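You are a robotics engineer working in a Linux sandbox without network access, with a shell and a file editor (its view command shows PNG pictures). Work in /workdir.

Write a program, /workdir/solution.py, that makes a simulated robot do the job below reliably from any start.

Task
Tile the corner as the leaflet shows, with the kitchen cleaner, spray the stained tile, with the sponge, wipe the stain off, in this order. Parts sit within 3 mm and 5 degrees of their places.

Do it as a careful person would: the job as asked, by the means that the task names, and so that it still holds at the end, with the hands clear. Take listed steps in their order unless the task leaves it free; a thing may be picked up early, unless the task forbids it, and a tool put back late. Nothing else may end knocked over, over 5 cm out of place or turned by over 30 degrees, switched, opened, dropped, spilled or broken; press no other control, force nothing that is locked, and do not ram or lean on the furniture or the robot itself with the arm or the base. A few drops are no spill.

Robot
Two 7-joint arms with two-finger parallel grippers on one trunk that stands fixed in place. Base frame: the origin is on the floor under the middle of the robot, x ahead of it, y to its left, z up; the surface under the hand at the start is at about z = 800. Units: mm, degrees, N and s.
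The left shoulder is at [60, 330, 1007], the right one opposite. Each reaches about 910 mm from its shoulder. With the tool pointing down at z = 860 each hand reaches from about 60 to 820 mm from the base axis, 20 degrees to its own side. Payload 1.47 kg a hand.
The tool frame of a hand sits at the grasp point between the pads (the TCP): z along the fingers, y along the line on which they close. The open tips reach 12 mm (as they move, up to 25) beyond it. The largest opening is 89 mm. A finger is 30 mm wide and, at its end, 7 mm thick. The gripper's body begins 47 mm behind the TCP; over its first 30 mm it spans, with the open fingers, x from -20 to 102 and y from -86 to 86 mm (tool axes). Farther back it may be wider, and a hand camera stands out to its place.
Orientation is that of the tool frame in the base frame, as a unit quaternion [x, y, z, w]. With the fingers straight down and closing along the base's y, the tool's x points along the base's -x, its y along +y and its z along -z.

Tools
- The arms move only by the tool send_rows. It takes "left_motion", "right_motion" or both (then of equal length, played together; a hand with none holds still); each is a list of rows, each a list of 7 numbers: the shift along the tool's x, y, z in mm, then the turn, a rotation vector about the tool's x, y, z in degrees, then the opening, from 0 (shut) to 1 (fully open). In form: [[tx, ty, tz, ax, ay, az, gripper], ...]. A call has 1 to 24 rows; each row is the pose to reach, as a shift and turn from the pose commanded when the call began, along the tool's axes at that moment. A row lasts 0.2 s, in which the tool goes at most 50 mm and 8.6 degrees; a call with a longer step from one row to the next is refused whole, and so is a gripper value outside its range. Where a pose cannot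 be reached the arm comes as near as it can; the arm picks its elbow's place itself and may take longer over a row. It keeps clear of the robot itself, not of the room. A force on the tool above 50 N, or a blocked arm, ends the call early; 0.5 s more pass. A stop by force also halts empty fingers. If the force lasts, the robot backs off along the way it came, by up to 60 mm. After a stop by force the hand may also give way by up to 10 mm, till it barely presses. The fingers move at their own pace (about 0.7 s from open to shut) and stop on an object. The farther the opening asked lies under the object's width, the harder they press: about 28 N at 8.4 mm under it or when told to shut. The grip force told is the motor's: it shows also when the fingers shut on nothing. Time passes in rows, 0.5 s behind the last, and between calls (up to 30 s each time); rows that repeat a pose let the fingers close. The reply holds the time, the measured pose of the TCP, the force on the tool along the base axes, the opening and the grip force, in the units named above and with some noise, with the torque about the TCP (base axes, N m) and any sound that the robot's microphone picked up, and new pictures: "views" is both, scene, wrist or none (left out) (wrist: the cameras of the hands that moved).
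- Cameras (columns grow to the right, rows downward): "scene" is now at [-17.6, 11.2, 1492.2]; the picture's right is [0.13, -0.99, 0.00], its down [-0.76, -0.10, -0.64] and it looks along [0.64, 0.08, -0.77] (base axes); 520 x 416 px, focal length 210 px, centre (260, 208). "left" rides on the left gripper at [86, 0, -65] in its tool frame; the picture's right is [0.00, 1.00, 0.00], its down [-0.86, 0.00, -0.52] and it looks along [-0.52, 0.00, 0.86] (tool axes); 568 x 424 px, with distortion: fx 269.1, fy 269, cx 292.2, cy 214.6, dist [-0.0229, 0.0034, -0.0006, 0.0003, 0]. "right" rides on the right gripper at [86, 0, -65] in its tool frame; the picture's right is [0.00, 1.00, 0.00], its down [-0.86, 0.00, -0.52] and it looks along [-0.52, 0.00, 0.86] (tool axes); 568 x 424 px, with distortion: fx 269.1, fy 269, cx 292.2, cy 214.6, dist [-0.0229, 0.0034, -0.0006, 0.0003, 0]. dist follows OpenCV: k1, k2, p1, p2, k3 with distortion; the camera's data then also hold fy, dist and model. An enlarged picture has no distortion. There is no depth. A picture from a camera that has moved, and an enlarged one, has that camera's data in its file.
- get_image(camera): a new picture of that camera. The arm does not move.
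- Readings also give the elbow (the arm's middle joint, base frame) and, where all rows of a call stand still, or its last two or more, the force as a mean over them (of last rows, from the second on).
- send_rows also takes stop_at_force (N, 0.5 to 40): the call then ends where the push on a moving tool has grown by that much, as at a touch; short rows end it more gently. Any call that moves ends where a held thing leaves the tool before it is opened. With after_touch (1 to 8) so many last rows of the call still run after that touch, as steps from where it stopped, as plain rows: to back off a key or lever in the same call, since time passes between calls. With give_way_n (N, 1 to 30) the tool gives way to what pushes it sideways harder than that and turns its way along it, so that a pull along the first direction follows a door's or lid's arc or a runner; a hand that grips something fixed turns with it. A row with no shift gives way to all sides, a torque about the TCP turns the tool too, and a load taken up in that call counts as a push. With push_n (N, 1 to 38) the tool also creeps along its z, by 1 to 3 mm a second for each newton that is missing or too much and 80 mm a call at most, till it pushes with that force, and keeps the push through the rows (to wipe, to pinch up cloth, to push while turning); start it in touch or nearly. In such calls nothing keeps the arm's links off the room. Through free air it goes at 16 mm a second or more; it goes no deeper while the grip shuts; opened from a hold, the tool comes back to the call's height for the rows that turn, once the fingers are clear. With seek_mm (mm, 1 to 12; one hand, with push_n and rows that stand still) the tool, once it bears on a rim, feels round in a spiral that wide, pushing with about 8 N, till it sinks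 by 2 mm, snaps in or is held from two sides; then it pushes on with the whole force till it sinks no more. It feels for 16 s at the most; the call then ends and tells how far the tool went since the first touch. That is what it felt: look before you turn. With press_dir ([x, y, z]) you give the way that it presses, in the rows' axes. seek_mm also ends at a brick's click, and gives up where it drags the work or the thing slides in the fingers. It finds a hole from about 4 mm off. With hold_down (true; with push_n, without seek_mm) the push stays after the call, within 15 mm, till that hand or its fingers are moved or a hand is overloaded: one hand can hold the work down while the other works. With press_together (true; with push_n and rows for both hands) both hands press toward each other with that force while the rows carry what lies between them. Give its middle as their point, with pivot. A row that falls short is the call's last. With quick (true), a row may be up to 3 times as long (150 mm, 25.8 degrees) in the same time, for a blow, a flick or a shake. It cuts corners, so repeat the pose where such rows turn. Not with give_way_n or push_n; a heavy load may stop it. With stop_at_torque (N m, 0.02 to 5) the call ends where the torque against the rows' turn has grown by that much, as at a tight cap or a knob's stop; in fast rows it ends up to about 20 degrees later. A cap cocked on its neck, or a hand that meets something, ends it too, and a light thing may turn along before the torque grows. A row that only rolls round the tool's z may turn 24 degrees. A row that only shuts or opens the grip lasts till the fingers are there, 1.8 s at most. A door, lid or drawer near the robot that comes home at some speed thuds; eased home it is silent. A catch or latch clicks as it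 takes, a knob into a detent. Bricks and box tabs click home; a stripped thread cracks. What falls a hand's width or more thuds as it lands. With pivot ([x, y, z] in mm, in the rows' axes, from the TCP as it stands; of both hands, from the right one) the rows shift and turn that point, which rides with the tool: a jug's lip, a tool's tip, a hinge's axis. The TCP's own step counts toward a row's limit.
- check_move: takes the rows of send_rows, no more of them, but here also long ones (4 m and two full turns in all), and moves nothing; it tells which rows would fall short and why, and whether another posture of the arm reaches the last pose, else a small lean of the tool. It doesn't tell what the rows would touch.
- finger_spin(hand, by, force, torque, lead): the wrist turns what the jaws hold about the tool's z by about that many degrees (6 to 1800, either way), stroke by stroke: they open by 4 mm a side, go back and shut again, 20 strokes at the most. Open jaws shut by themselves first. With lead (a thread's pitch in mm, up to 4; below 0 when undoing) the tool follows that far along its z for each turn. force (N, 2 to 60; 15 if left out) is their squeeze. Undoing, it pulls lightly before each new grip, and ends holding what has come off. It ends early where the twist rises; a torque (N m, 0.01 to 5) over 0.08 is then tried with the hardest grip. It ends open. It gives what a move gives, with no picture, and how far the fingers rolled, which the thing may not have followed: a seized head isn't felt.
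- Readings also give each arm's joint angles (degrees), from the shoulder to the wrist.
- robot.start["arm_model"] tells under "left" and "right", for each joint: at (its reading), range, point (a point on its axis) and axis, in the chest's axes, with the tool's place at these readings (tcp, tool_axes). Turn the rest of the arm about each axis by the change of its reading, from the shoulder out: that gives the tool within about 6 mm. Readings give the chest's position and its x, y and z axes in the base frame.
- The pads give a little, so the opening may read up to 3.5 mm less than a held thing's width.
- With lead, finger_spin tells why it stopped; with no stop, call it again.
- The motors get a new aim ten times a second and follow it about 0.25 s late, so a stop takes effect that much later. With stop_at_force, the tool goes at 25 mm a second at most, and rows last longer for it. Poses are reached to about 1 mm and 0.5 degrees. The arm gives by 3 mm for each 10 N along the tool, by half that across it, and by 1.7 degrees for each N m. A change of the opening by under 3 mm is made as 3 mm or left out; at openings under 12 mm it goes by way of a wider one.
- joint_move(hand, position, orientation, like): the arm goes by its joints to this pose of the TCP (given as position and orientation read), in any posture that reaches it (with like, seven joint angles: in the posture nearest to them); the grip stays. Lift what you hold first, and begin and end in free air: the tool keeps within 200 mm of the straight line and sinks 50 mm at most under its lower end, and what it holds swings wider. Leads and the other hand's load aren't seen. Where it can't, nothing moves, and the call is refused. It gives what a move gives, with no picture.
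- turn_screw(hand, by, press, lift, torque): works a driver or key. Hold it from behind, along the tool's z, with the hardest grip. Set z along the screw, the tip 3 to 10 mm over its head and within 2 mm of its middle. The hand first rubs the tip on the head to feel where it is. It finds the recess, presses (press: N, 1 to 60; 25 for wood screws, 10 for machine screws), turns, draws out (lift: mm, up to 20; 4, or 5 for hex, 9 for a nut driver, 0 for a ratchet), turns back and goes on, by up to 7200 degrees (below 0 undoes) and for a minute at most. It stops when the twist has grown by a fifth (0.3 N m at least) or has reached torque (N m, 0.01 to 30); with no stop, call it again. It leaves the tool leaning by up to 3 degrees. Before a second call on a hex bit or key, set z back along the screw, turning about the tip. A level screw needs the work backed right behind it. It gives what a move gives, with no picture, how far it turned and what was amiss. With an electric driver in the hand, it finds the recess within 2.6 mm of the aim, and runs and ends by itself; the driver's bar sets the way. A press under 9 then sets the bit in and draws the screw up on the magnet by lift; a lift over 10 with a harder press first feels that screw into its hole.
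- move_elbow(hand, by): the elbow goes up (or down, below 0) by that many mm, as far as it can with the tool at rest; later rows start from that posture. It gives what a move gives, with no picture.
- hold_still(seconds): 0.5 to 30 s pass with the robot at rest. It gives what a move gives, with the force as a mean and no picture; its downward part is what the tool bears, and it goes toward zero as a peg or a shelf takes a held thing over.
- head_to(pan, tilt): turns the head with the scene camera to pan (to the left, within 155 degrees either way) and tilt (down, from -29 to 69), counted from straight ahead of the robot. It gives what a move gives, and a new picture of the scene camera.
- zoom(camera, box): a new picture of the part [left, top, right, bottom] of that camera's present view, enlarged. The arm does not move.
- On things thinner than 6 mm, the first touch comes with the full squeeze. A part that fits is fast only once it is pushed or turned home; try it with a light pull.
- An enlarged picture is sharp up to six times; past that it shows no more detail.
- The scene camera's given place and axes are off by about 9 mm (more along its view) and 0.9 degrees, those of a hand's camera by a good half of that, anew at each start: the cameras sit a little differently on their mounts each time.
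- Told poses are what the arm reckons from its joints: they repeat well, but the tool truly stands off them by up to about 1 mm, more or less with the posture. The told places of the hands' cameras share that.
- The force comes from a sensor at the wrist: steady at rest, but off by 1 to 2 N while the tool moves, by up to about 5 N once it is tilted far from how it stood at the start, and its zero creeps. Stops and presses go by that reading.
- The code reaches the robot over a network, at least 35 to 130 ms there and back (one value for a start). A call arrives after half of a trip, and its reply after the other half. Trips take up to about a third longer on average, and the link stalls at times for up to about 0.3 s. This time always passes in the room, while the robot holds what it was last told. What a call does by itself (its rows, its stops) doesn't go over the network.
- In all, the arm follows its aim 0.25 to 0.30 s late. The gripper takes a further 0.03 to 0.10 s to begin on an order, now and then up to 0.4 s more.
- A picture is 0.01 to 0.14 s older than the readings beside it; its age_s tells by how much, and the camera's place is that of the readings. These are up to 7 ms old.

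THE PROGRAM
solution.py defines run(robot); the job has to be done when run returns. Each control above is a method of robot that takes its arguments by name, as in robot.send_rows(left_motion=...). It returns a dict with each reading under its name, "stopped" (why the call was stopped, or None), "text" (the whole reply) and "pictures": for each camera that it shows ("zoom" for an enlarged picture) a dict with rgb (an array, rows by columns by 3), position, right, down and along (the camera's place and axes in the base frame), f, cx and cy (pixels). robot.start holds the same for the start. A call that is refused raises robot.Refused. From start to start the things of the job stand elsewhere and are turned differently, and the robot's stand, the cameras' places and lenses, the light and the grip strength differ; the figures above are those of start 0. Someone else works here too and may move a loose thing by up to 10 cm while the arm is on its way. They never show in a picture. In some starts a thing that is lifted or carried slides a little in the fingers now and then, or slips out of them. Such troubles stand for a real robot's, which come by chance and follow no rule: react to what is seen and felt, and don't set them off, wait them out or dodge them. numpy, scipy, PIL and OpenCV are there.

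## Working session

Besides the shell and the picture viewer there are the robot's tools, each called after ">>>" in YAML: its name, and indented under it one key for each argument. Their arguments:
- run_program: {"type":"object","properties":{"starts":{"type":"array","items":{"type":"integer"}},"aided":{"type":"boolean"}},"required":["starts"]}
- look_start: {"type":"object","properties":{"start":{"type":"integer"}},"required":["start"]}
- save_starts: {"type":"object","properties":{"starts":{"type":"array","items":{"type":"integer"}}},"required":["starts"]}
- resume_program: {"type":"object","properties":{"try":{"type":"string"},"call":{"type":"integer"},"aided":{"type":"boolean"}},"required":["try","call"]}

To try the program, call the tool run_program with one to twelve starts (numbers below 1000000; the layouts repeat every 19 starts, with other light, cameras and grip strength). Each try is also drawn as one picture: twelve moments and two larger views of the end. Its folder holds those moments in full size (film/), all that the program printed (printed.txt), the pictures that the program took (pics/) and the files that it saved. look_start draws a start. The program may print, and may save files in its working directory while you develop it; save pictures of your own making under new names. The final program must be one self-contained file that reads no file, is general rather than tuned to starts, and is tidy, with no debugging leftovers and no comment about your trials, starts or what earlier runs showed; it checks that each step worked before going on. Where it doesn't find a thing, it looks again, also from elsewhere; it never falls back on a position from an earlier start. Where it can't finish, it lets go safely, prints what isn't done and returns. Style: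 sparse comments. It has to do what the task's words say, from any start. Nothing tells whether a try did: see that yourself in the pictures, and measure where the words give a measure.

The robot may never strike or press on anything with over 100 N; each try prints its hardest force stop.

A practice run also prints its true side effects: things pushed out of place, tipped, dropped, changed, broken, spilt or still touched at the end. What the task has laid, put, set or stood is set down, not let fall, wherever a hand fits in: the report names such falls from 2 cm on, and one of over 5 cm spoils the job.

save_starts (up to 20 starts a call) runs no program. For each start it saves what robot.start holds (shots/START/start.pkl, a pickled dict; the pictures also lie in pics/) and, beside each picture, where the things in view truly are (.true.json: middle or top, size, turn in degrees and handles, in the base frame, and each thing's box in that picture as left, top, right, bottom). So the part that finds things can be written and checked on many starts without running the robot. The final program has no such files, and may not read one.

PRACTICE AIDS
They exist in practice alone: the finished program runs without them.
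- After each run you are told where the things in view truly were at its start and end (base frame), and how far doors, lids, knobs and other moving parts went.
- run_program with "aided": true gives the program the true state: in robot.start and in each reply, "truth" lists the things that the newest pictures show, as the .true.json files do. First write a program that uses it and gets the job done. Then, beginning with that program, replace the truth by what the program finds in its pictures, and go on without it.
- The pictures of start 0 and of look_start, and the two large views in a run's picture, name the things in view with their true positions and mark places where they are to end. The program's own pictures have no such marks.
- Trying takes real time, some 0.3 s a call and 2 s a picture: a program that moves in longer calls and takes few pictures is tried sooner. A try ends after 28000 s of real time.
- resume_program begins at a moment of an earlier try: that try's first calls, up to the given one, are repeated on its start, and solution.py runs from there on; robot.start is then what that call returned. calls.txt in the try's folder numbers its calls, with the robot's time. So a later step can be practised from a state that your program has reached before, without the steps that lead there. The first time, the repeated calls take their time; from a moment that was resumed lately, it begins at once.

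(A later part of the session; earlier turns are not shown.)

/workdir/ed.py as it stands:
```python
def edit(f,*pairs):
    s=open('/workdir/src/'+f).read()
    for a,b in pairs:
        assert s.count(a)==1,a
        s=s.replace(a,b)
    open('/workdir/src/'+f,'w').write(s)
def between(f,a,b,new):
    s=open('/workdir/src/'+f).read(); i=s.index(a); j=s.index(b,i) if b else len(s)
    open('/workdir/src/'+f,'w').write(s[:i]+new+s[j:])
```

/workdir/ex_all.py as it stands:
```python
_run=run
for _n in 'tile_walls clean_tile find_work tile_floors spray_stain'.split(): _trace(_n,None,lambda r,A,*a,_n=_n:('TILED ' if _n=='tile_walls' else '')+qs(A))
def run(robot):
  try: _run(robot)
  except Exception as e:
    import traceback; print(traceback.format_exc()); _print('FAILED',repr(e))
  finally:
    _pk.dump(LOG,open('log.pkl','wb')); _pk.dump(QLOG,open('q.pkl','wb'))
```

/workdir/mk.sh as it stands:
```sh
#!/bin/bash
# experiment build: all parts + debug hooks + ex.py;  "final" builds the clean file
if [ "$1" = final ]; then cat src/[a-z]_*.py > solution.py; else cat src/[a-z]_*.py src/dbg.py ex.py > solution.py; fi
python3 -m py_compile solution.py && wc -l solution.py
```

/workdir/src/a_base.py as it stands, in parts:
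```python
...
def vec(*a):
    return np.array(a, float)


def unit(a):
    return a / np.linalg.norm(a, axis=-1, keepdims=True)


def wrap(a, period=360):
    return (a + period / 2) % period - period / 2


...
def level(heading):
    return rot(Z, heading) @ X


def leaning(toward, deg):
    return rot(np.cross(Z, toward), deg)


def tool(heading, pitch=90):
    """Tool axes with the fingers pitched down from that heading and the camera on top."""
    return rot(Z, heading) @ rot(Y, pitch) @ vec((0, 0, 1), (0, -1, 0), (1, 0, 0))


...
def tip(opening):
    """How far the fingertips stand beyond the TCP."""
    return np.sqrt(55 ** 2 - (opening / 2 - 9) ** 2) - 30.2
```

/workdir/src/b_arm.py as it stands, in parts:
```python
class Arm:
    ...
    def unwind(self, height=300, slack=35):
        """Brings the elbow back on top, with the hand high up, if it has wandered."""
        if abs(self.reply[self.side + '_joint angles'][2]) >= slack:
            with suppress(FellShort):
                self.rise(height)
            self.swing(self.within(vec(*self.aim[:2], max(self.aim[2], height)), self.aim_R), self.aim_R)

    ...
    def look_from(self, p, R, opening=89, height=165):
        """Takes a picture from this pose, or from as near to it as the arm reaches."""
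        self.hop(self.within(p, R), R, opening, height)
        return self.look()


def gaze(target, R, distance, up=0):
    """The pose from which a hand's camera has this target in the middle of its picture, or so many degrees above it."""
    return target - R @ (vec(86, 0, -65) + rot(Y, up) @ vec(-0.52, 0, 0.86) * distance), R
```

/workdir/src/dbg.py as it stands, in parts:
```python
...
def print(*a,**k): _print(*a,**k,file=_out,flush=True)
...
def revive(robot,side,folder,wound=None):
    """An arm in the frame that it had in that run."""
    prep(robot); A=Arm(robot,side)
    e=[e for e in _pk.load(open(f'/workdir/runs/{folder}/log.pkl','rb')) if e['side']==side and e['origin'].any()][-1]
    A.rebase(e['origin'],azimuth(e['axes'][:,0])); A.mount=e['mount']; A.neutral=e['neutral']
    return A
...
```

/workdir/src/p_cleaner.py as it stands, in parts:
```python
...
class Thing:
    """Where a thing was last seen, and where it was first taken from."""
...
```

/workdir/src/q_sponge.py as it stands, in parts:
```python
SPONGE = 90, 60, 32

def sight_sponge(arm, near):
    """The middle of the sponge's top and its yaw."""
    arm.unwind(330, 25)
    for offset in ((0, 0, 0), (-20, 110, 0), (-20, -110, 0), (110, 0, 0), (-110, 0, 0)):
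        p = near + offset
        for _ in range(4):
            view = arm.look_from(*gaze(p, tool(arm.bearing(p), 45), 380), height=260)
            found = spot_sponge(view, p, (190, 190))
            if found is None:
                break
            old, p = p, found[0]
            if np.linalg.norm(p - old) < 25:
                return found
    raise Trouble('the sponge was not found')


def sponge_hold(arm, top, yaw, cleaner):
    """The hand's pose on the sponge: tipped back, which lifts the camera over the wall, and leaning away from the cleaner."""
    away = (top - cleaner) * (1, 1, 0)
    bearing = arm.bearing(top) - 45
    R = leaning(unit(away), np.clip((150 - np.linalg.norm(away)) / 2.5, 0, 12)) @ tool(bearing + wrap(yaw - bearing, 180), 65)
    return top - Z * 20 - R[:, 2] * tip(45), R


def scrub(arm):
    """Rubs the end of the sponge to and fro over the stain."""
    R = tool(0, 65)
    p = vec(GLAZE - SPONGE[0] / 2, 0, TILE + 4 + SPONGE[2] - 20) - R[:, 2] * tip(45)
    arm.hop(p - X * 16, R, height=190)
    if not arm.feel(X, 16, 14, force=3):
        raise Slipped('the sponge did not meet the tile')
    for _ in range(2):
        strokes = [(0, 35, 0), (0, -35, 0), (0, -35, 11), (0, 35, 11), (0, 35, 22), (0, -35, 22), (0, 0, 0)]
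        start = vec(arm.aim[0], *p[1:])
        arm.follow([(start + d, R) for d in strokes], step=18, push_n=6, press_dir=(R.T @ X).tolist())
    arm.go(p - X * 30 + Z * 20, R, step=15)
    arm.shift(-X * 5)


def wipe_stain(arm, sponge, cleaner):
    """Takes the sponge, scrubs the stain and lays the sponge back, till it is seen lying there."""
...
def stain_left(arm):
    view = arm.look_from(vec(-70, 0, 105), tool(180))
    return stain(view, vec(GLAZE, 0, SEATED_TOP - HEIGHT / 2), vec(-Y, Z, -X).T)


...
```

```bash
cd /workdir && python3 - <<'E'
from ed import *
edit('q_sponge.py',('''    arm.unwind(330, 25)
''',''))
between('q_sponge.py','def sponge_hold','def scrub','''def sponge_hold(arm, top, yaw, cleaner):
    """The hand's pose on the sponge: tipped back, which lifts the camera over the wall, and leaning off the cleaner and the leaflet."""
    away = (top - cleaner) * (1, 1, 0)
    bearing = arm.bearing(top) - 45
    heading = bearing + wrap(yaw - bearing, 180)
    wrist = top - level(heading) * 150
    R = leaning(Y, np.clip((LEAFLET_EDGE + 75 - wrist[1]) / 3.5, 0, 16)) @ tool(heading, 65)
    R = leaning(unit(away), np.clip((150 - np.linalg.norm(away)) / 2.5, 0, 12)) @ R
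    return top - Z * 20 - R[:, 2] * tip(45), R


''')
edit('q_sponge.py',("SPONGE = 90, 60, 32","SPONGE, LEAFLET_EDGE = (90, 60, 32), -440"))
E
grep -n "TILED" runs/087_start259/dbg.txt; grep -n " 9[6-7][0-9]\.[0-9] s" runs/087_start259/calls.txt | head -3;  grep -n " 990\.8 s" runs/087_start259/calls.txt
cat > ex.py <<'E'
def leaf(A):
    v=A.look_from(*gaze(vec(60,-520,100),tool(-70,60),450),height=330); print([(t['centre'],t['yaw']) for t in TRUTH[0] if 'leaf' in t['name']])
def run(robot):
  try:
    A=revive(robot,'right','087_start259'); leaf(A)
    wipe_stain(A,Thing(vec(240,-335,-3)),Thing(vec(378,-445,-35))); leaf(A)
    print(stain_left(A))
  except Exception as e:
    import traceback; print(traceback.format_exc())
E
./mk.sh
```

```text
120: tile_walls TILED q[35,-2,6,115,-18,85,46] t757.6
475:475 961.1 s send_rows
476:476 962.4 s send_rows
477:477 968.6 s send_rows
488:488 990.8 s send_rows
1622 solution.py
```

>>> resume_program:
  try: "087_start259"
  call: 488
  aided: true

```text
start 259: the program ran to its end; ended at 1063 s after 37 calls; force stops 0; side effects: none; picture: runs/088_start259/film.png
truly, at the start (base frame, mm): white floor tile middle [285.0, 285.0, 824.0], turned 0.0 degrees; white floor tile middle [258.0, 155.0, 824.0], turned -90.0 degrees; white floor tile middle [258.0, -139.0, 824.0], turned -90.0 degrees; white floor tile middle [258.0, -286.0, 824.0], turned -90.0 degrees; grey floor tile middle [432.0, 265.0, 824.0], turned 0.0 degrees; grey floor tile middle [432.0, 335.0, 824.0], turned 0.0 degrees; grey floor tile middle [258.0, 8.0, 824.0], turned -90.0 degrees; skirting tile middle [479.0, -286.0, 863.0], turned -90.0 degrees; stained tile middle [335.0, -286.0, 863.0], turned -90.0 degrees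; skirting tile middle [383.0, -286.0, 863.0], turned -90.0 degrees; skirting tile middle [431.0, -286.0, 863.0], turned -90.0 degrees; kitchen cleaner middle [778.0, -427.0, 935.0], turned -76.0 degrees; sponge middle [617.0, -307.0, 816.0]; blue nozzle middle [728.0, 23.0, 1068.0], turned to 0.0 degrees (shut 0.0, open 90.0); spray head middle [721.0, -28.0, 945.0], turned -97.0 degrees; blue trigger middle [728.0, 24.0, 1032.0], turned to -0.0 degrees (shut 0.0, open 30.0)
truly, at the end (base frame, mm): white floor tile middle [400.0, 161.0, 840.0], turned -180.0 degrees; white floor tile middle [400.0, 103.0, 840.0], turned 180.0 degrees; white floor tile middle [400.0, -129.0, 840.0], turned 0.0 degrees; white floor tile middle [400.0, -71.0, 840.0], turned 0.0 degrees; grey floor tile middle [439.0, 16.0, 840.0], turned -90.0 degrees; grey floor tile middle [401.0, 16.0, 840.0], turned -90.0 degrees; grey floor tile middle [362.0, 16.0, 840.0], turned -90.0 degrees; skirting tile middle [400.0, -165.0, 873.0], turned 180.0 degrees; stained tile middle [465.0, 17.0, 873.0], turned -90.0 degrees; skirting tile middle [465.0, 132.0, 873.0], turned -90.0 degrees; skirting tile middle [465.0, -100.0, 873.0], turned -90.0 degrees; kitchen cleaner middle [778.0, -427.0, 935.0], turned -75.0 degrees; sponge middle [618.0, -305.0, 816.0]; corner panel middle [406.0, 11.0, 873.0], turned -90.0 degrees; tiling board middle [355.0, -10.0, 816.0], turned -90.0 degrees; measuring jug middle [675.0, 150.0, 872.0], turned 110.0 degrees
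truly, parts that move: blue nozzle turns from 0 (shut) to 90 (open) degrees: 0 at the start, 0 to 0 on the way, 0 at the end; blue trigger turns from 0 (shut) to 30 (open) degrees: -0 at the start, -0 to -0 on the way, -0 at the end; left double base unit door turns from 0 (shut) to 108 (open) degrees: 0 at the start, 0 to 0 on the way, 0 at the end; kitchen cleaner trigger turns from 0 (shut) to 20 (open) degrees: -0 at the start, -0 to 20 on the way, -0 at the end; soap dispenser pump slides from 0 (shut) to 13 (open) mm: -0 at the start, -0 to -0 on the way, -0 at the end
```

```bash
cd /workdir && cat runs/088_start259/dbg.txt | sed 's/  */ /g' | cut -c1-200
```

```text
[([419.0, -625.0, 933.0], -110.0)]
 spot_sponge ([ 215.8 -323. -3. ] 39.81)
 spot_sponge ([ 215.6 -322.7 -3. ] 39.81)
 sight_sponge ([ 215.6 -322.7 -3. ] 39.81)
 feel True -0.8 scrub None [-26.7 0.5 64.6] w 43.2 4.8 F [ 0.2 -0.6 -0.6] q[90,-4,-36,137,-39,37,84] t1033.3
 spot_sponge ([ 216.8 -319.7 -3. ] 39.29)
 sight_sponge ([ 216.8 -319.7 -3. ] 39.29)
 wipe_stain None [ 110.9 -327.6 261.3] w 88.3 0.0 F [-0.2 -0.9 -0.6] q[52,-46,-41,142,-57,39,40] t1049.0
[([419.0, -625.0, 933.0], -110.0)]
 stain 0
0
```

```bash
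cd /workdir && cp ex_all.py ex.py; ./mk.sh
```

```text
1621 solution.py
```

>>> run_program:
  starts: [280,281,282,283,284,285,286,287,288,289,290,291]

```text
start 280: the program ran to its end; ended at 962 s after 474 calls; force stops 0; side effects: none; picture: runs/089_start280/film.png
truly, at the start (base frame, mm): white floor tile middle [285.0, 385.0, 824.0], turned 0.0 degrees; white floor tile middle [258.0, 255.0, 824.0], turned -90.0 degrees; white floor tile middle [258.0, -39.0, 824.0], turned -90.0 degrees; white floor tile middle [258.0, -186.0, 824.0], turned -90.0 degrees; grey floor tile middle [432.0, 365.0, 824.0], turned 0.0 degrees; grey floor tile middle [432.0, 435.0, 824.0], turned 0.0 degrees; grey floor tile middle [258.0, 108.0, 824.0], turned -90.0 degrees; skirting tile middle [479.0, -186.0, 863.0], turned -90.0 degrees; stained tile middle [335.0, -186.0, 863.0], turned -90.0 degrees; skirting tile middle [383.0, -186.0, 863.0], turned -90.0 degrees; skirting tile middle [431.0, -186.0, 863.0], turned -90.0 degrees; kitchen cleaner middle [819.0, -347.0, 935.0], turned 4.0 degrees; sponge middle [728.0, -227.0, 816.0]; corner panel middle [406.0, 110.0, 873.0], turned -90.0 degrees; tiling board middle [355.0, 90.0, 816.0], turned -90.0 degrees; blue nozzle middle [728.0, 123.0, 1068.0], turned to 0.0 degrees (shut 0.0, open 90.0)
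truly, at the end (base frame, mm): white floor tile middle [400.0, 261.0, 840.0], turned 180.0 degrees; white floor tile middle [400.0, 203.0, 840.0], turned 180.0 degrees; white floor tile middle [400.0, -29.0, 840.0], turned 0.0 degrees; white floor tile middle [400.0, 29.0, 840.0], turned 0.0 degrees; grey floor tile middle [439.0, 116.0, 840.0], turned -90.0 degrees; grey floor tile middle [400.0, 116.0, 840.0], turned -90.0 degrees; grey floor tile middle [362.0, 116.0, 840.0], turned -90.0 degrees; skirting tile middle [400.0, -65.0, 873.0], turned 180.0 degrees; stained tile middle [465.0, 116.0, 873.0], turned -90.0 degrees; skirting tile middle [465.0, 232.0, 873.0], turned -90.0 degrees; skirting tile middle [465.0, 0.0, 873.0], turned -90.0 degrees; kitchen cleaner middle [408.0, 58.0, 980.0], turned -155.0 degrees; sponge middle [728.0, -227.0, 816.0]; tiling leaflet middle [419.0, -525.0, 933.0], turned -110.0 degrees; kitchen cleaner trigger middle [441.0, 73.0, 1070.0], turned to -0.0 degrees (shut 0.0, open 20.0)
truly, parts that move: blue nozzle turns from 0 (shut) to 90 (open) degrees: 0 at the start, 0 to 0 on the way, 0 at the end; blue trigger turns from 0 (shut) to 30 (open) degrees: -0 at the start, -0 to -0 on the way, -0 at the end; kitchen cleaner trigger turns from 0 (shut) to 20 (open) degrees: -0 at the start, -0 to 20 on the way, -0 at the end; soap dispenser pump slides from 0 (shut) to 13 (open) mm: -0 at the start, -0 to -0 on the way, -0 at the end

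start 281: the program ran to its end; ended at 1149 s after 587 calls; force stops 0; side effects: none; picture: runs/089_start281/film.png
truly, at the start (base frame, mm): white floor tile middle [285.0, 335.0, 824.0], turned 0.0 degrees; white floor tile middle [258.0, 205.0, 824.0], turned -90.0 degrees; white floor tile middle [258.0, -89.0, 824.0], turned -90.0 degrees; white floor tile middle [258.0, -236.0, 824.0], turned -90.0 degrees; grey floor tile middle [432.0, 315.0, 824.0], turned 0.0 degrees; grey floor tile middle [432.0, 385.0, 824.0], turned 0.0 degrees; grey floor tile middle [258.0, 58.0, 824.0], turned -90.0 degrees; skirting tile middle [479.0, -236.0, 863.0], turned -90.0 degrees; stained tile middle [335.0, -236.0, 863.0], turned -90.0 degrees; skirting tile middle [383.0, -236.0, 863.0], turned -90.0 degrees; skirting tile middle [431.0, -236.0, 863.0], turned -90.0 degrees; kitchen cleaner middle [785.0, -398.0, 935.0], turned 14.0 degrees; sponge middle [657.0, -269.0, 816.0]; corner panel middle [406.0, 60.0, 873.0], turned -90.0 degrees; tiling board middle [355.0, 40.0, 816.0], turned -90.0 degrees; blue nozzle middle [728.0, 73.0, 1068.0], turned to 0.0 degrees (shut 0.0, open 90.0)
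truly, at the end (base frame, mm): white floor tile middle [401.0, 210.0, 840.0], turned 180.0 degrees; white floor tile middle [401.0, 153.0, 840.0], turned -180.0 degrees; white floor tile middle [401.0, -79.0, 840.0], turned 0.0 degrees; white floor tile middle [400.0, -22.0, 840.0], turned 0.0 degrees; grey floor tile middle [439.0, 66.0, 840.0], turned -90.0 degrees; grey floor tile middle [401.0, 66.0, 840.0], turned -90.0 degrees; grey floor tile middle [362.0, 66.0, 840.0], turned -90.0 degrees; skirting tile middle [400.0, -115.0, 873.0], turned 180.0 degrees; stained tile middle [465.0, 66.0, 873.0], turned -90.0 degrees; skirting tile middle [465.0, 182.0, 873.0], turned -90.0 degrees; skirting tile middle [465.0, -50.0, 873.0], turned -90.0 degrees; kitchen cleaner middle [786.0, -400.0, 935.0], turned 13.0 degrees; sponge middle [654.0, -268.0, 816.0]; tiling leaflet middle [419.0, -575.0, 933.0], turned -110.0 degrees
truly, parts that move: blue nozzle turns from 0 (shut) to 90 (open) degrees: 0 at the start, 0 to 0 on the way, 0 at the end; left double base unit door turns from 0 (shut) to 108 (open) degrees: 0 at the start, 0 to 0 on the way, 0 at the end; blue trigger turns from 0 (shut) to 30 (open) degrees: -0 at the start, -0 to -0 on the way, -0 at the end; kitchen cleaner trigger turns from 0 (shut) to 20 (open) degrees: -0 at the start, -0 to 20 on the way, -0 at the end; soap dispenser pump slides from 0 (shut) to 13 (open) mm: -0 at the start, -0 to -0 on the way, -0 at the end

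start 282: the program ran to its end; ended at 1169 s after 566 calls; force stops 0; side effects: none; picture: runs/089_start282/film.png
truly, at the start (base frame, mm): white floor tile middle [385.0, 385.0, 824.0], turned 0.0 degrees; white floor tile middle [358.0, 255.0, 824.0], turned -90.0 degrees; white floor tile middle [358.0, -39.0, 824.0], turned -90.0 degrees; white floor tile middle [358.0, -186.0, 824.0], turned -90.0 degrees; grey floor tile middle [532.0, 365.0, 824.0], turned 0.0 degrees; grey floor tile middle [532.0, 435.0, 824.0], turned 0.0 degrees; grey floor tile middle [358.0, 108.0, 824.0], turned -90.0 degrees; skirting tile middle [579.0, -186.0, 863.0], turned -90.0 degrees; stained tile middle [435.0, -186.0, 863.0], turned -90.0 degrees; skirting tile middle [483.0, -186.0, 863.0], turned -90.0 degrees; skirting tile middle [531.0, -186.0, 863.0], turned -90.0 degrees; kitchen cleaner middle [858.0, -205.0, 935.0], turned 120.0 degrees; sponge middle [687.0, -197.0, 816.0]; corner panel middle [506.0, 110.0, 873.0], turned -90.0 degrees; tiling board middle [455.0, 90.0, 816.0], turned -90.0 degrees
truly, at the end (base frame, mm): white floor tile middle [501.0, 261.0, 840.0], turned -180.0 degrees; white floor tile middle [501.0, 203.0, 840.0], turned -180.0 degrees; white floor tile middle [501.0, -29.0, 840.0], turned 0.0 degrees; white floor tile middle [500.0, 29.0, 840.0], turned 0.0 degrees; grey floor tile middle [501.0, 116.0, 840.0], turned -90.0 degrees; grey floor tile middle [540.0, 116.0, 840.0], turned -90.0 degrees; grey floor tile middle [462.0, 116.0, 840.0], turned -90.0 degrees; skirting tile middle [500.0, -65.0, 873.0], turned 180.0 degrees; stained tile middle [565.0, 115.0, 873.0], turned -90.0 degrees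; skirting tile middle [565.0, 232.0, 873.0], turned -90.0 degrees; skirting tile middle [565.0, 0.0, 873.0], turned -90.0 degrees; kitchen cleaner middle [859.0, -207.0, 935.0], turned 119.0 degrees; sponge middle [686.0, -197.0, 816.0]; tiling leaflet middle [519.0, -526.0, 933.0], turned -110.0 degrees
truly, parts that move: blue nozzle turns from 0 (shut) to 90 (open) degrees: 0 at the start, 0 to 0 on the way, 0 at the end; left double base unit door turns from 0 (shut) to 108 (open) degrees: 0 at the start, 0 to 0 on the way, 0 at the end; second drawer slides from 0 (shut) to 475 (open) mm: 0 at the start, 0 to 0 on the way, 0 at the end; blue trigger turns from 0 (shut) to 30 (open) degrees: -0 at the start, -0 to -0 on the way, -0 at the end; soap dispenser pump slides from 0 (shut) to 13 (open) mm: -0 at the start, -0 to -0 on the way, -0 at the end; kitchen cleaner trigger turns from 0 (shut) to 20 (open) degrees: -0 at the start, -0 to 20 on the way, -0 at the end

start 283: the program ran to its end; ended at 991 s after 502 calls; force stops 0; side effects: none; picture: runs/089_start283/film.png
truly, at the start (base frame, mm): white floor tile middle [335.0, 235.0, 824.0], turned 0.0 degrees; white floor tile middle [308.0, 105.0, 824.0], turned -90.0 degrees; white floor tile middle [308.0, -189.0, 824.0], turned -90.0 degrees; white floor tile middle [308.0, -336.0, 824.0], turned -90.0 degrees; grey floor tile middle [482.0, 215.0, 824.0], turned 0.0 degrees; grey floor tile middle [482.0, 285.0, 824.0], turned 0.0 degrees; grey floor tile middle [308.0, -42.0, 824.0], turned -90.0 degrees; skirting tile middle [529.0, -336.0, 863.0], turned -90.0 degrees; stained tile middle [385.0, -336.0, 863.0], turned -90.0 degrees; skirting tile middle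 [433.0, -336.0, 863.0], turned -90.0 degrees; skirting tile middle [481.0, -336.0, 863.0], turned -90.0 degrees; kitchen cleaner middle [801.0, -349.0, 935.0], turned 86.0 degrees; sponge middle [620.0, -346.0, 816.0]; corner panel middle [456.0, -40.0, 873.0], turned -90.0 degrees; tiling leaflet middle [470.0, -675.0, 933.0], turned -110.0 degrees; tiling board middle [405.0, -60.0, 816.0], turned -90.0 degrees
truly, at the end (base frame, mm): white floor tile middle [450.0, 111.0, 840.0], turned 180.0 degrees; white floor tile middle [450.0, 53.0, 840.0], turned -180.0 degrees; white floor tile middle [450.0, -179.0, 840.0], turned 0.0 degrees; white floor tile middle [450.0, -121.0, 840.0], turned 0.0 degrees; grey floor tile middle [489.0, -34.0, 840.0], turned -90.0 degrees; grey floor tile middle [450.0, -34.0, 840.0], turned -90.0 degrees; grey floor tile middle [412.0, -34.0, 840.0], turned -90.0 degrees; skirting tile middle [451.0, -215.0, 873.0], turned 180.0 degrees; stained tile middle [515.0, -34.0, 873.0], turned -90.0 degrees; skirting tile middle [515.0, 82.0, 873.0], turned -90.0 degrees; skirting tile middle [515.0, -150.0, 873.0], turned -90.0 degrees; kitchen cleaner middle [801.0, -349.0, 935.0], turned 83.0 degrees; sponge middle [621.0, -344.0, 816.0]; tiling leaflet middle [470.0, -675.0, 933.0], turned -110.0 degrees
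truly, parts that move: kitchen cleaner trigger turns from 0 (shut) to 20 (open) degrees: -0 at the start, -0 to 20 on the way, -0 at the end; blue nozzle turns from 0 (shut) to 90 (open) degrees: 0 at the start, 0 to 0 on the way, 0 at the end; blue trigger turns from 0 (shut) to 30 (open) degrees: -0 at the start, -0 to -0 on the way, -0 at the end; left double base unit door turns from 0 (shut) to 108 (open) degrees: 0 at the start, 0 to 0 on the way, 0 at the end; soap dispenser pump slides from 0 (shut) to 13 (open) mm: -0 at the start, -0 to -0 on the way, -0 at the end

start 284: the program ran to its end; ended at 1021 s after 527 calls; force stops 0; side effects: none; picture: runs/089_start284/film.png
truly, at the start (base frame, mm): white floor tile middle [335.0, 235.0, 824.0], turned 0.0 degrees; white floor tile middle [308.0, 105.0, 824.0], turned -90.0 degrees; white floor tile middle [308.0, -189.0, 824.0], turned -90.0 degrees; white floor tile middle [308.0, -336.0, 824.0], turned -90.0 degrees; grey floor tile middle [482.0, 215.0, 824.0], turned 0.0 degrees; grey floor tile middle [482.0, 285.0, 824.0], turned 0.0 degrees; grey floor tile middle [308.0, -42.0, 824.0], turned -90.0 degrees; skirting tile middle [529.0, -336.0, 863.0], turned -90.0 degrees; stained tile middle [385.0, -336.0, 863.0], turned -90.0 degrees; skirting tile middle [433.0, -336.0, 863.0], turned -90.0 degrees; skirting tile middle [481.0, -336.0, 863.0], turned -90.0 degrees; kitchen cleaner middle [819.0, -416.0, 935.0], turned -82.0 degrees; sponge middle [664.0, -371.0, 816.0]; corner panel middle [456.0, -40.0, 873.0], turned -90.0 degrees; tiling board middle [405.0, -60.0, 816.0], turned -90.0 degrees; tiling leaflet middle [469.0, -675.0, 933.0], turned -110.0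 degrees
truly, at the end (base frame, mm): white floor tile middle [451.0, 111.0, 840.0], turned -180.0 degrees; white floor tile middle [450.0, 53.0, 840.0], turned 180.0 degrees; white floor tile middle [450.0, -179.0, 840.0], turned 0.0 degrees; white floor tile middle [450.0, -121.0, 840.0], turned 0.0 degrees; grey floor tile middle [490.0, -34.0, 840.0], turned -90.0 degrees; grey floor tile middle [451.0, -34.0, 840.0], turned -90.0 degrees; grey floor tile middle [412.0, -34.0, 840.0], turned -90.0 degrees; skirting tile middle [450.0, -215.0, 873.0], turned 180.0 degrees; stained tile middle [515.0, -34.0, 873.0], turned -90.0 degrees; skirting tile middle [515.0, 82.0, 873.0], turned -90.0 degrees; skirting tile middle [515.0, -150.0, 873.0], turned -90.0 degrees; kitchen cleaner middle [821.0, -416.0, 935.0], turned -83.0 degrees; sponge middle [663.0, -370.0, 816.0]; tiling leaflet middle [469.0, -675.0, 933.0], turned -110.0 degrees
truly, parts that move: blue nozzle turns from 0 (shut) to 90 (open) degrees: 0 at the start, 0 to 0 on the way, 0 at the end; blue trigger turns from 0 (shut) to 30 (open) degrees: -0 at the start, -0 to -0 on the way, -0 at the end; kitchen cleaner trigger turns from 0 (shut) to 20 (open) degrees: -0 at the start, -0 to 20 on the way, -0 at the end; soap dispenser pump slides from 0 (shut) to 13 (open) mm: -0 at the start, -0 to -0 on the way, -0 at the end

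start 285: the program ran to its end; ended at 1121 s after 554 calls; force stops 0; side effects: none; picture: runs/089_start285/film.png
truly, at the start (base frame, mm): white floor tile middle [285.0, 435.0, 824.0], turned 0.0 degrees; white floor tile middle [258.0, 305.0, 824.0], turned -90.0 degrees; white floor tile middle [258.0, 11.0, 824.0], turned -90.0 degrees; white floor tile middle [258.0, -136.0, 824.0], turned -90.0 degrees; grey floor tile middle [432.0, 415.0, 824.0], turned 0.0 degrees; grey floor tile middle [432.0, 485.0, 824.0], turned 0.0 degrees; grey floor tile middle [258.0, 158.0, 824.0], turned -90.0 degrees; skirting tile middle [479.0, -136.0, 863.0], turned -90.0 degrees; stained tile middle [335.0, -136.0, 863.0], turned -90.0 degrees; skirting tile middle [383.0, -136.0, 863.0], turned -90.0 degrees; skirting tile middle [431.0, -136.0, 863.0], turned -90.0 degrees; kitchen cleaner middle [779.0, -246.0, 935.0], turned -78.0 degrees; sponge middle [586.0, -158.0, 816.0]; corner panel middle [406.0, 160.0, 873.0], turned -90.0 degrees; tiling board middle [355.0, 140.0, 816.0], turned -90.0 degrees; blue nozzle middle [728.0, 173.0, 1068.0], turned to 0.0 degrees (shut 0.0, open 90.0)
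truly, at the end (base frame, mm): white floor tile middle [400.0, 311.0, 840.0], turned 180.0 degrees; white floor tile middle [401.0, 253.0, 840.0], turned -180.0 degrees; white floor tile middle [401.0, 21.0, 840.0], turned 0.0 degrees; white floor tile middle [401.0, 79.0, 840.0], turned 0.0 degrees; grey floor tile middle [440.0, 166.0, 840.0], turned -90.0 degrees; grey floor tile middle [401.0, 166.0, 840.0], turned -90.0 degrees; grey floor tile middle [362.0, 166.0, 840.0], turned -90.0 degrees; skirting tile middle [400.0, -15.0, 873.0], turned -180.0 degrees; stained tile middle [465.0, 166.0, 873.0], turned -90.0 degrees; skirting tile middle [465.0, 282.0, 873.0], turned -90.0 degrees; skirting tile middle [465.0, 50.0, 873.0], turned -90.0 degrees; kitchen cleaner middle [782.0, -244.0, 935.0], turned -78.0 degrees; sponge middle [585.0, -156.0, 816.0]; tiling leaflet middle [419.0, -475.0, 933.0], turned -110.0 degrees
truly, parts that move: blue nozzle turns from 0 (shut) to 90 (open) degrees: 0 at the start, 0 to 0 on the way, 0 at the end; blue trigger turns from 0 (shut) to 30 (open) degrees: -0 at the start, -0 to -0 on the way, -0 at the end; kitchen cleaner trigger turns from 0 (shut) to 20 (open) degrees: -0 at the start, -0 to 20 on the way, -0 at the end; soap dispenser pump slides from 0 (shut) to 13 (open) mm: -0 at the start, -0 to -0 on the way, -0 at the end

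start 286: the program ran to its end; ended at 1112 s after 551 calls; force stops 0; side effects: none; picture: runs/089_start286/film.png
truly, at the start (base frame, mm): white floor tile middle [285.0, 285.0, 824.0], turned 0.0 degrees; white floor tile middle [258.0, 155.0, 824.0], turned -90.0 degrees; white floor tile middle [258.0, -139.0, 824.0], turned -90.0 degrees; white floor tile middle [258.0, -286.0, 824.0], turned -90.0 degrees; grey floor tile middle [432.0, 265.0, 824.0], turned 0.0 degrees; grey floor tile middle [432.0, 335.0, 824.0], turned 0.0 degrees; grey floor tile middle [258.0, 8.0, 824.0], turned -90.0 degrees; skirting tile middle [479.0, -286.0, 863.0], turned -90.0 degrees; stained tile middle [335.0, -286.0, 863.0], turned -90.0 degrees; skirting tile middle [383.0, -286.0, 863.0], turned -90.0 degrees; skirting tile middle [431.0, -286.0, 863.0], turned -90.0 degrees; kitchen cleaner middle [810.0, -401.0, 935.0], turned -3.0 degrees; sponge middle [620.0, -327.0, 816.0]; tiling leaflet middle [419.0, -625.0, 933.0], turned -110.0 degrees; kitchen cleaner trigger middle [774.0, -399.0, 1025.0], turned to -0.0 degrees (shut 0.0, open 20.0); corner panel middle [406.0, 10.0, 873.0], turned -90.0 degrees
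truly, at the end (base frame, mm): white floor tile middle [400.0, 160.0, 840.0], turned 180.0 degrees; white floor tile middle [400.0, 102.0, 840.0], turned -180.0 degrees; white floor tile middle [400.0, -129.0, 840.0], turned 0.0 degrees; white floor tile middle [400.0, -71.0, 840.0], turned 0.0 degrees; grey floor tile middle [439.0, 16.0, 840.0], turned -90.0 degrees; grey floor tile middle [400.0, 16.0, 840.0], turned -90.0 degrees; grey floor tile middle [362.0, 16.0, 840.0], turned -90.0 degrees; skirting tile middle [401.0, -165.0, 873.0], turned 180.0 degrees; stained tile middle [465.0, 16.0, 873.0], turned -90.0 degrees; skirting tile middle [465.0, 132.0, 873.0], turned -90.0 degrees; skirting tile middle [465.0, -100.0, 873.0], turned -90.0 degrees; kitchen cleaner middle [814.0, -400.0, 935.0], turned -3.0 degrees; sponge middle [619.0, -327.0, 816.0]; tiling leaflet middle [419.0, -625.0, 933.0], turned -110.0 degrees
truly, parts that move: kitchen cleaner trigger turns from 0 (shut) to 20 (open) degrees: -0 at the start, -0 to 20 on the way, -0 at the end; blue nozzle turns from 0 (shut) to 90 (open) degrees: 0 at the start, 0 to 0 on the way, 0 at the end; blue trigger turns from 0 (shut) to 30 (open) degrees: -0 at the start, -0 to -0 on the way, -0 at the end; soap dispenser pump slides from 0 (shut) to 13 (open) mm: -0 at the start, -0 to -0 on the way, -0 at the end

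start 287: the program ran to its end; ended at 1255 s after 630 calls; force stops 0; side effects: none; picture: runs/089_start287/film.png
truly, at the start (base frame, mm): white floor tile middle [385.0, 335.0, 824.0], turned 0.0 degrees; white floor tile middle [358.0, 205.0, 824.0], turned -90.0 degrees; white floor tile middle [358.0, -89.0, 824.0], turned -90.0 degrees; white floor tile middle [358.0, -236.0, 824.0], turned -90.0 degrees; grey floor tile middle [532.0, 315.0, 824.0], turned 0.0 degrees; grey floor tile middle [532.0, 385.0, 824.0], turned 0.0 degrees; grey floor tile middle [358.0, 58.0, 824.0], turned -90.0 degrees; skirting tile middle [579.0, -236.0, 863.0], turned -90.0 degrees; stained tile middle [435.0, -236.0, 863.0], turned -90.0 degrees; skirting tile middle [483.0, -236.0, 863.0], turned -90.0 degrees; skirting tile middle [531.0, -236.0, 863.0], turned -90.0 degrees; kitchen cleaner middle [886.0, -303.0, 935.0], turned 90.0 degrees; sponge middle [757.0, -279.0, 816.0]; corner panel middle [506.0, 60.0, 873.0], turned -90.0 degrees; tiling board middle [455.0, 40.0, 816.0], turned -90.0 degrees
truly, at the end (base frame, mm): white floor tile middle [501.0, 210.0, 840.0], turned 180.0 degrees; white floor tile middle [501.0, 152.0, 840.0], turned 180.0 degrees; white floor tile middle [501.0, -79.0, 840.0], turned 0.0 degrees; white floor tile middle [501.0, -22.0, 840.0], turned 0.0 degrees; grey floor tile middle [540.0, 66.0, 840.0], turned -90.0 degrees; grey floor tile middle [501.0, 66.0, 840.0], turned -90.0 degrees; grey floor tile middle [462.0, 66.0, 840.0], turned -90.0 degrees; skirting tile middle [501.0, -115.0, 873.0], turned 180.0 degrees; stained tile middle [565.0, 66.0, 873.0], turned -90.0 degrees; skirting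 tile middle [566.0, 181.0, 873.0], turned -90.0 degrees; skirting tile middle [565.0, -50.0, 873.0], turned -90.0 degrees; kitchen cleaner middle [888.0, -302.0, 935.0], turned 91.0 degrees; sponge middle [757.0, -280.0, 816.0]; tiling leaflet middle [516.0, -576.0, 933.0], turned -111.0 degrees
truly, parts that move: blue nozzle turns from 0 (shut) to 90 (open) degrees: 0 at the start, 0 to 0 on the way, 0 at the end; blue trigger turns from 0 (shut) to 30 (open) degrees: -0 at the start, -0 to -0 on the way, -0 at the end; kitchen cleaner trigger turns from 0 (shut) to 20 (open) degrees: -0 at the start, -0 to 20 on the way, -0 at the end; soap dispenser pump slides from 0 (shut) to 13 (open) mm: -0 at the start, -0 to -0 on the way, -0 at the end

start 288: the program ran to its end; ended at 1098 s after 558 calls; force stops 0; side effects: none; picture: runs/089_start288/film.png
truly, at the start (base frame, mm): white floor tile middle [385.0, 335.0, 824.0], turned 0.0 degrees; white floor tile middle [358.0, 205.0, 824.0], turned -90.0 degrees; white floor tile middle [358.0, -89.0, 824.0], turned -90.0 degrees; white floor tile middle [358.0, -236.0, 824.0], turned -90.0 degrees; grey floor tile middle [532.0, 315.0, 824.0], turned 0.0 degrees; grey floor tile middle [532.0, 385.0, 824.0], turned 0.0 degrees; grey floor tile middle [358.0, 58.0, 824.0], turned -90.0 degrees; skirting tile middle [579.0, -236.0, 863.0], turned -90.0 degrees; stained tile middle [435.0, -236.0, 863.0], turned -90.0 degrees; skirting tile middle [483.0, -236.0, 863.0], turned -90.0 degrees; skirting tile middle [531.0, -236.0, 863.0], turned -90.0 degrees; kitchen cleaner middle [870.0, -322.0, 935.0], turned 87.0 degrees; sponge middle [714.0, -258.0, 816.0]; corner panel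 middle [506.0, 60.0, 873.0], turned -90.0 degrees; tiling board middle [455.0, 40.0, 816.0], turned -90.0 degrees; spray head middle [821.0, 22.0, 945.0], turned -97.0 degrees
truly, at the end (base frame, mm): white floor tile middle [501.0, 211.0, 840.0], turned -180.0 degrees; white floor tile middle [501.0, 153.0, 840.0], turned 180.0 degrees; white floor tile middle [501.0, -78.0, 840.0], turned 0.0 degrees; white floor tile middle [501.0, -21.0, 840.0], turned 0.0 degrees; grey floor tile middle [540.0, 66.0, 840.0], turned -90.0 degrees; grey floor tile middle [501.0, 66.0, 840.0], turned -90.0 degrees; grey floor tile middle [462.0, 66.0, 840.0], turned -90.0 degrees; skirting tile middle [501.0, -115.0, 873.0], turned -180.0 degrees; stained tile middle [565.0, 67.0, 873.0], turned -90.0 degrees; skirting tile middle [565.0, 182.0, 873.0], turned -90.0 degrees; skirting tile middle [565.0, -50.0, 873.0], turned -90.0 degrees; kitchen cleaner middle [869.0, -323.0, 935.0], turned 87.0 degrees; tiling leaflet middle [519.0, -576.0, 933.0], turned -110.0 degrees
truly, parts that move: blue trigger turns from 0 (shut) to 30 (open) degrees: -0 at the start, -0 to -0 on the way, -0 at the end; left double base unit door turns from 0 (shut) to 108 (open) degrees: 0 at the start, 0 to 0 on the way, 0 at the end; top drawer slides from 0 (shut) to 475 (open) mm: 0 at the start, 0 to 0 on the way, 0 at the end; second drawer slides from 0 (shut) to 475 (open) mm: 0 at the start, 0 to 0 on the way, 0 at the end; kitchen cleaner trigger turns from 0 (shut) to 20 (open) degrees: -0 at the start, -0 to 20 on the way, -0 at the end; soap dispenser pump slides from 0 (shut) to 13 (open) mm: -0 at the start, -0 to -0 on the way, -0 at the end

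start 289: the program ran to its end; ended at 1048 s after 527 calls; force stops 0; side effects: none; picture: runs/089_start289/film.png
truly, at the start (base frame, mm): white floor tile middle [285.0, 385.0, 824.0], turned 0.0 degrees; white floor tile middle [258.0, 255.0, 824.0], turned -90.0 degrees; white floor tile middle [258.0, -39.0, 824.0], turned -90.0 degrees; white floor tile middle [258.0, -186.0, 824.0], turned -90.0 degrees; grey floor tile middle [432.0, 365.0, 824.0], turned 0.0 degrees; grey floor tile middle [432.0, 435.0, 824.0], turned 0.0 degrees; grey floor tile middle [258.0, 108.0, 824.0], turned -90.0 degrees; skirting tile middle [479.0, -186.0, 863.0], turned -90.0 degrees; stained tile middle [335.0, -186.0, 863.0], turned -90.0 degrees; skirting tile middle [383.0, -186.0, 863.0], turned -90.0 degrees; skirting tile middle [431.0, -186.0, 863.0], turned -90.0 degrees; kitchen cleaner middle [838.0, -321.0, 935.0], turned -37.0 degrees; sponge middle [661.0, -200.0, 816.0]; corner panel middle [406.0, 110.0, 873.0], turned -90.0 degrees; tiling board middle [355.0, 90.0, 816.0], turned -90.0 degrees; spray head middle [721.0, 72.0, 945.0], turned -97.0 degrees
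truly, at the end (base frame, mm): white floor tile middle [400.0, 261.0, 840.0], turned 180.0 degrees; white floor tile middle [400.0, 203.0, 840.0], turned 180.0 degrees; white floor tile middle [400.0, -29.0, 840.0], turned 0.0 degrees; white floor tile middle [400.0, 29.0, 840.0], turned 0.0 degrees; grey floor tile middle [440.0, 116.0, 840.0], turned -90.0 degrees; grey floor tile middle [400.0, 116.0, 840.0], turned -90.0 degrees; grey floor tile middle [362.0, 116.0, 840.0], turned -90.0 degrees; skirting tile middle [401.0, -65.0, 873.0], turned 180.0 degrees; stained tile middle [465.0, 116.0, 873.0], turned -90.0 degrees; skirting tile middle [465.0, 232.0, 873.0], turned -90.0 degrees; skirting tile middle [465.0, 0.0, 873.0], turned -90.0 degrees; kitchen cleaner middle [837.0, -320.0, 935.0], turned -37.0 degrees; sponge middle [658.0, -201.0, 816.0]; tiling leaflet middle [419.0, -525.0, 933.0], turned -110.0 degrees
truly, parts that move: blue trigger turns from 0 (shut) to 30 (open) degrees: -0 at the start, -0 to -0 on the way, -0 at the end; left double base unit door turns from 0 (shut) to 108 (open) degrees: 0 at the start, 0 to 0 on the way, 0 at the end; second drawer slides from 0 (shut) to 475 (open) mm: 0 at the start, 0 to 0 on the way, 0 at the end; soap dispenser pump slides from 0 (shut) to 13 (open) mm: -0 at the start, -0 to -0 on the way, -0 at the end; kitchen cleaner trigger turns from 0 (shut) to 20 (open) degrees: -0 at the start, -0 to 20 on the way, -0 at the end

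start 290: the program ran to its end; ended at 1105 s after 529 calls; force stops 0; side effects: none; picture: runs/089_start290/film.png
truly, at the start (base frame, mm): white floor tile middle [285.0, 435.0, 824.0], turned 0.0 degrees; white floor tile middle [258.0, 305.0, 824.0], turned -90.0 degrees; white floor tile middle [258.0, 11.0, 824.0], turned -90.0 degrees; white floor tile middle [258.0, -136.0, 824.0], turned -90.0 degrees; grey floor tile middle [432.0, 415.0, 824.0], turned 0.0 degrees; grey floor tile middle [432.0, 485.0, 824.0], turned 0.0 degrees; grey floor tile middle [258.0, 158.0, 824.0], turned -90.0 degrees; skirting tile middle [479.0, -136.0, 863.0], turned -90.0 degrees; stained tile middle [335.0, -136.0, 863.0], turned -90.0 degrees; skirting tile middle [383.0, -136.0, 863.0], turned -90.0 degrees; skirting tile middle [431.0, -136.0, 863.0], turned -90.0 degrees; kitchen cleaner middle [803.0, -278.0, 935.0], turned -18.0 degrees; sponge middle [675.0, -148.0, 816.0]; corner panel middle [406.0, 160.0, 873.0], turned -90.0 degrees; tiling board middle [355.0, 140.0, 816.0], turned -90.0 degrees; spray head middle [721.0, 122.0, 945.0], turned -97.0 degrees
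truly, at the end (base frame, mm): white floor tile middle [401.0, 311.0, 840.0], turned 180.0 degrees; white floor tile middle [401.0, 253.0, 840.0], turned 180.0 degrees; white floor tile middle [400.0, 21.0, 840.0], turned 0.0 degrees; white floor tile middle [401.0, 79.0, 840.0], turned 0.0 degrees; grey floor tile middle [440.0, 166.0, 840.0], turned -90.0 degrees; grey floor tile middle [400.0, 166.0, 840.0], turned -90.0 degrees; grey floor tile middle [362.0, 166.0, 840.0], turned -90.0 degrees; skirting tile middle [401.0, -15.0, 873.0], turned 180.0 degrees; stained tile middle [465.0, 166.0, 873.0], turned -90.0 degrees; skirting tile middle [465.0, 282.0, 873.0], turned -90.0 degrees; skirting tile middle [465.0, 50.0, 873.0], turned -90.0 degrees; kitchen cleaner middle [801.0, -277.0, 935.0], turned -19.0 degrees; sponge middle [675.0, -147.0, 816.0]; tiling leaflet middle [419.0, -475.0, 933.0], turned -110.0 degrees
truly, parts that move: blue nozzle turns from 0 (shut) to 90 (open) degrees: 0 at the start, 0 to 0 on the way, 0 at the end; blue trigger turns from 0 (shut) to 30 (open) degrees: -0 at the start, -0 to -0 on the way, -0 at the end; kitchen cleaner trigger turns from 0 (shut) to 20 (open) degrees: -0 at the start, -0 to 20 on the way, -0 at the end; soap dispenser pump slides from 0 (shut) to 13 (open) mm: -0 at the start, -0 to -0 on the way, -0 at the end

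start 291: the program ran to its end; ended at 243 s after 169 calls; force stops 0; side effects: none; picture: runs/089_start291/film.png
truly, at the start (base frame, mm): white floor tile middle [285.0, 335.0, 824.0], turned 0.0 degrees; white floor tile middle [258.0, 205.0, 824.0], turned -90.0 degrees; white floor tile middle [258.0, -89.0, 824.0], turned -90.0 degrees; white floor tile middle [258.0, -236.0, 824.0], turned -90.0 degrees; grey floor tile middle [432.0, 315.0, 824.0], turned 0.0 degrees; grey floor tile middle [432.0, 385.0, 824.0], turned 0.0 degrees; grey floor tile middle [258.0, 58.0, 824.0], turned -90.0 degrees; skirting tile middle [479.0, -236.0, 863.0], turned -90.0 degrees; stained tile middle [335.0, -236.0, 863.0], turned -90.0 degrees; skirting tile middle [383.0, -236.0, 863.0], turned -90.0 degrees; skirting tile middle [431.0, -236.0, 863.0], turned -90.0 degrees; kitchen cleaner middle [787.0, -388.0, 935.0], turned 149.0 degrees; sponge middle [658.0, -297.0, 816.0]; blue nozzle middle [728.0, 73.0, 1068.0], turned to 0.0 degrees (shut 0.0, open 90.0); spray head middle [721.0, 22.0, 945.0], turned -97.0 degrees; blue trigger middle [728.0, 74.0, 1032.0], turned to -0.0 degrees (shut 0.0, open 30.0)
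truly, at the end (base frame, mm): white floor tile middle [285.0, 335.0, 824.0], turned 0.0 degrees; white floor tile middle [258.0, 205.0, 824.0], turned -90.0 degrees; white floor tile middle [258.0, -89.0, 824.0], turned -90.0 degrees; white floor tile middle [258.0, -236.0, 824.0], turned -90.0 degrees; grey floor tile middle [432.0, 315.0, 824.0], turned 0.0 degrees; grey floor tile middle [432.0, 385.0, 824.0], turned 0.0 degrees; grey floor tile middle [258.0, 58.0, 824.0], turned -90.0 degrees; skirting tile middle [479.0, -236.0, 863.0], turned -90.0 degrees; stained tile middle [335.0, -236.0, 863.0], turned -90.0 degrees; skirting tile middle [383.0, -236.0, 863.0], turned -90.0 degrees; skirting tile middle [431.0, -236.0, 863.0], turned -90.0 degrees; kitchen cleaner middle [787.0, -388.0, 935.0], turned 149.0 degrees; sponge middle [658.0, -297.0, 816.0]; tiling leaflet middle [420.0, -575.0, 933.0], turned -110.0 degrees
truly, parts that move: blue nozzle turns from 0 (shut) to 90 (open) degrees: 0 at the start, 0 to 0 on the way, 0 at the end; blue trigger turns from 0 (shut) to 30 (open) degrees: -0 at the start, -0 to -0 on the way, -0 at the end
```

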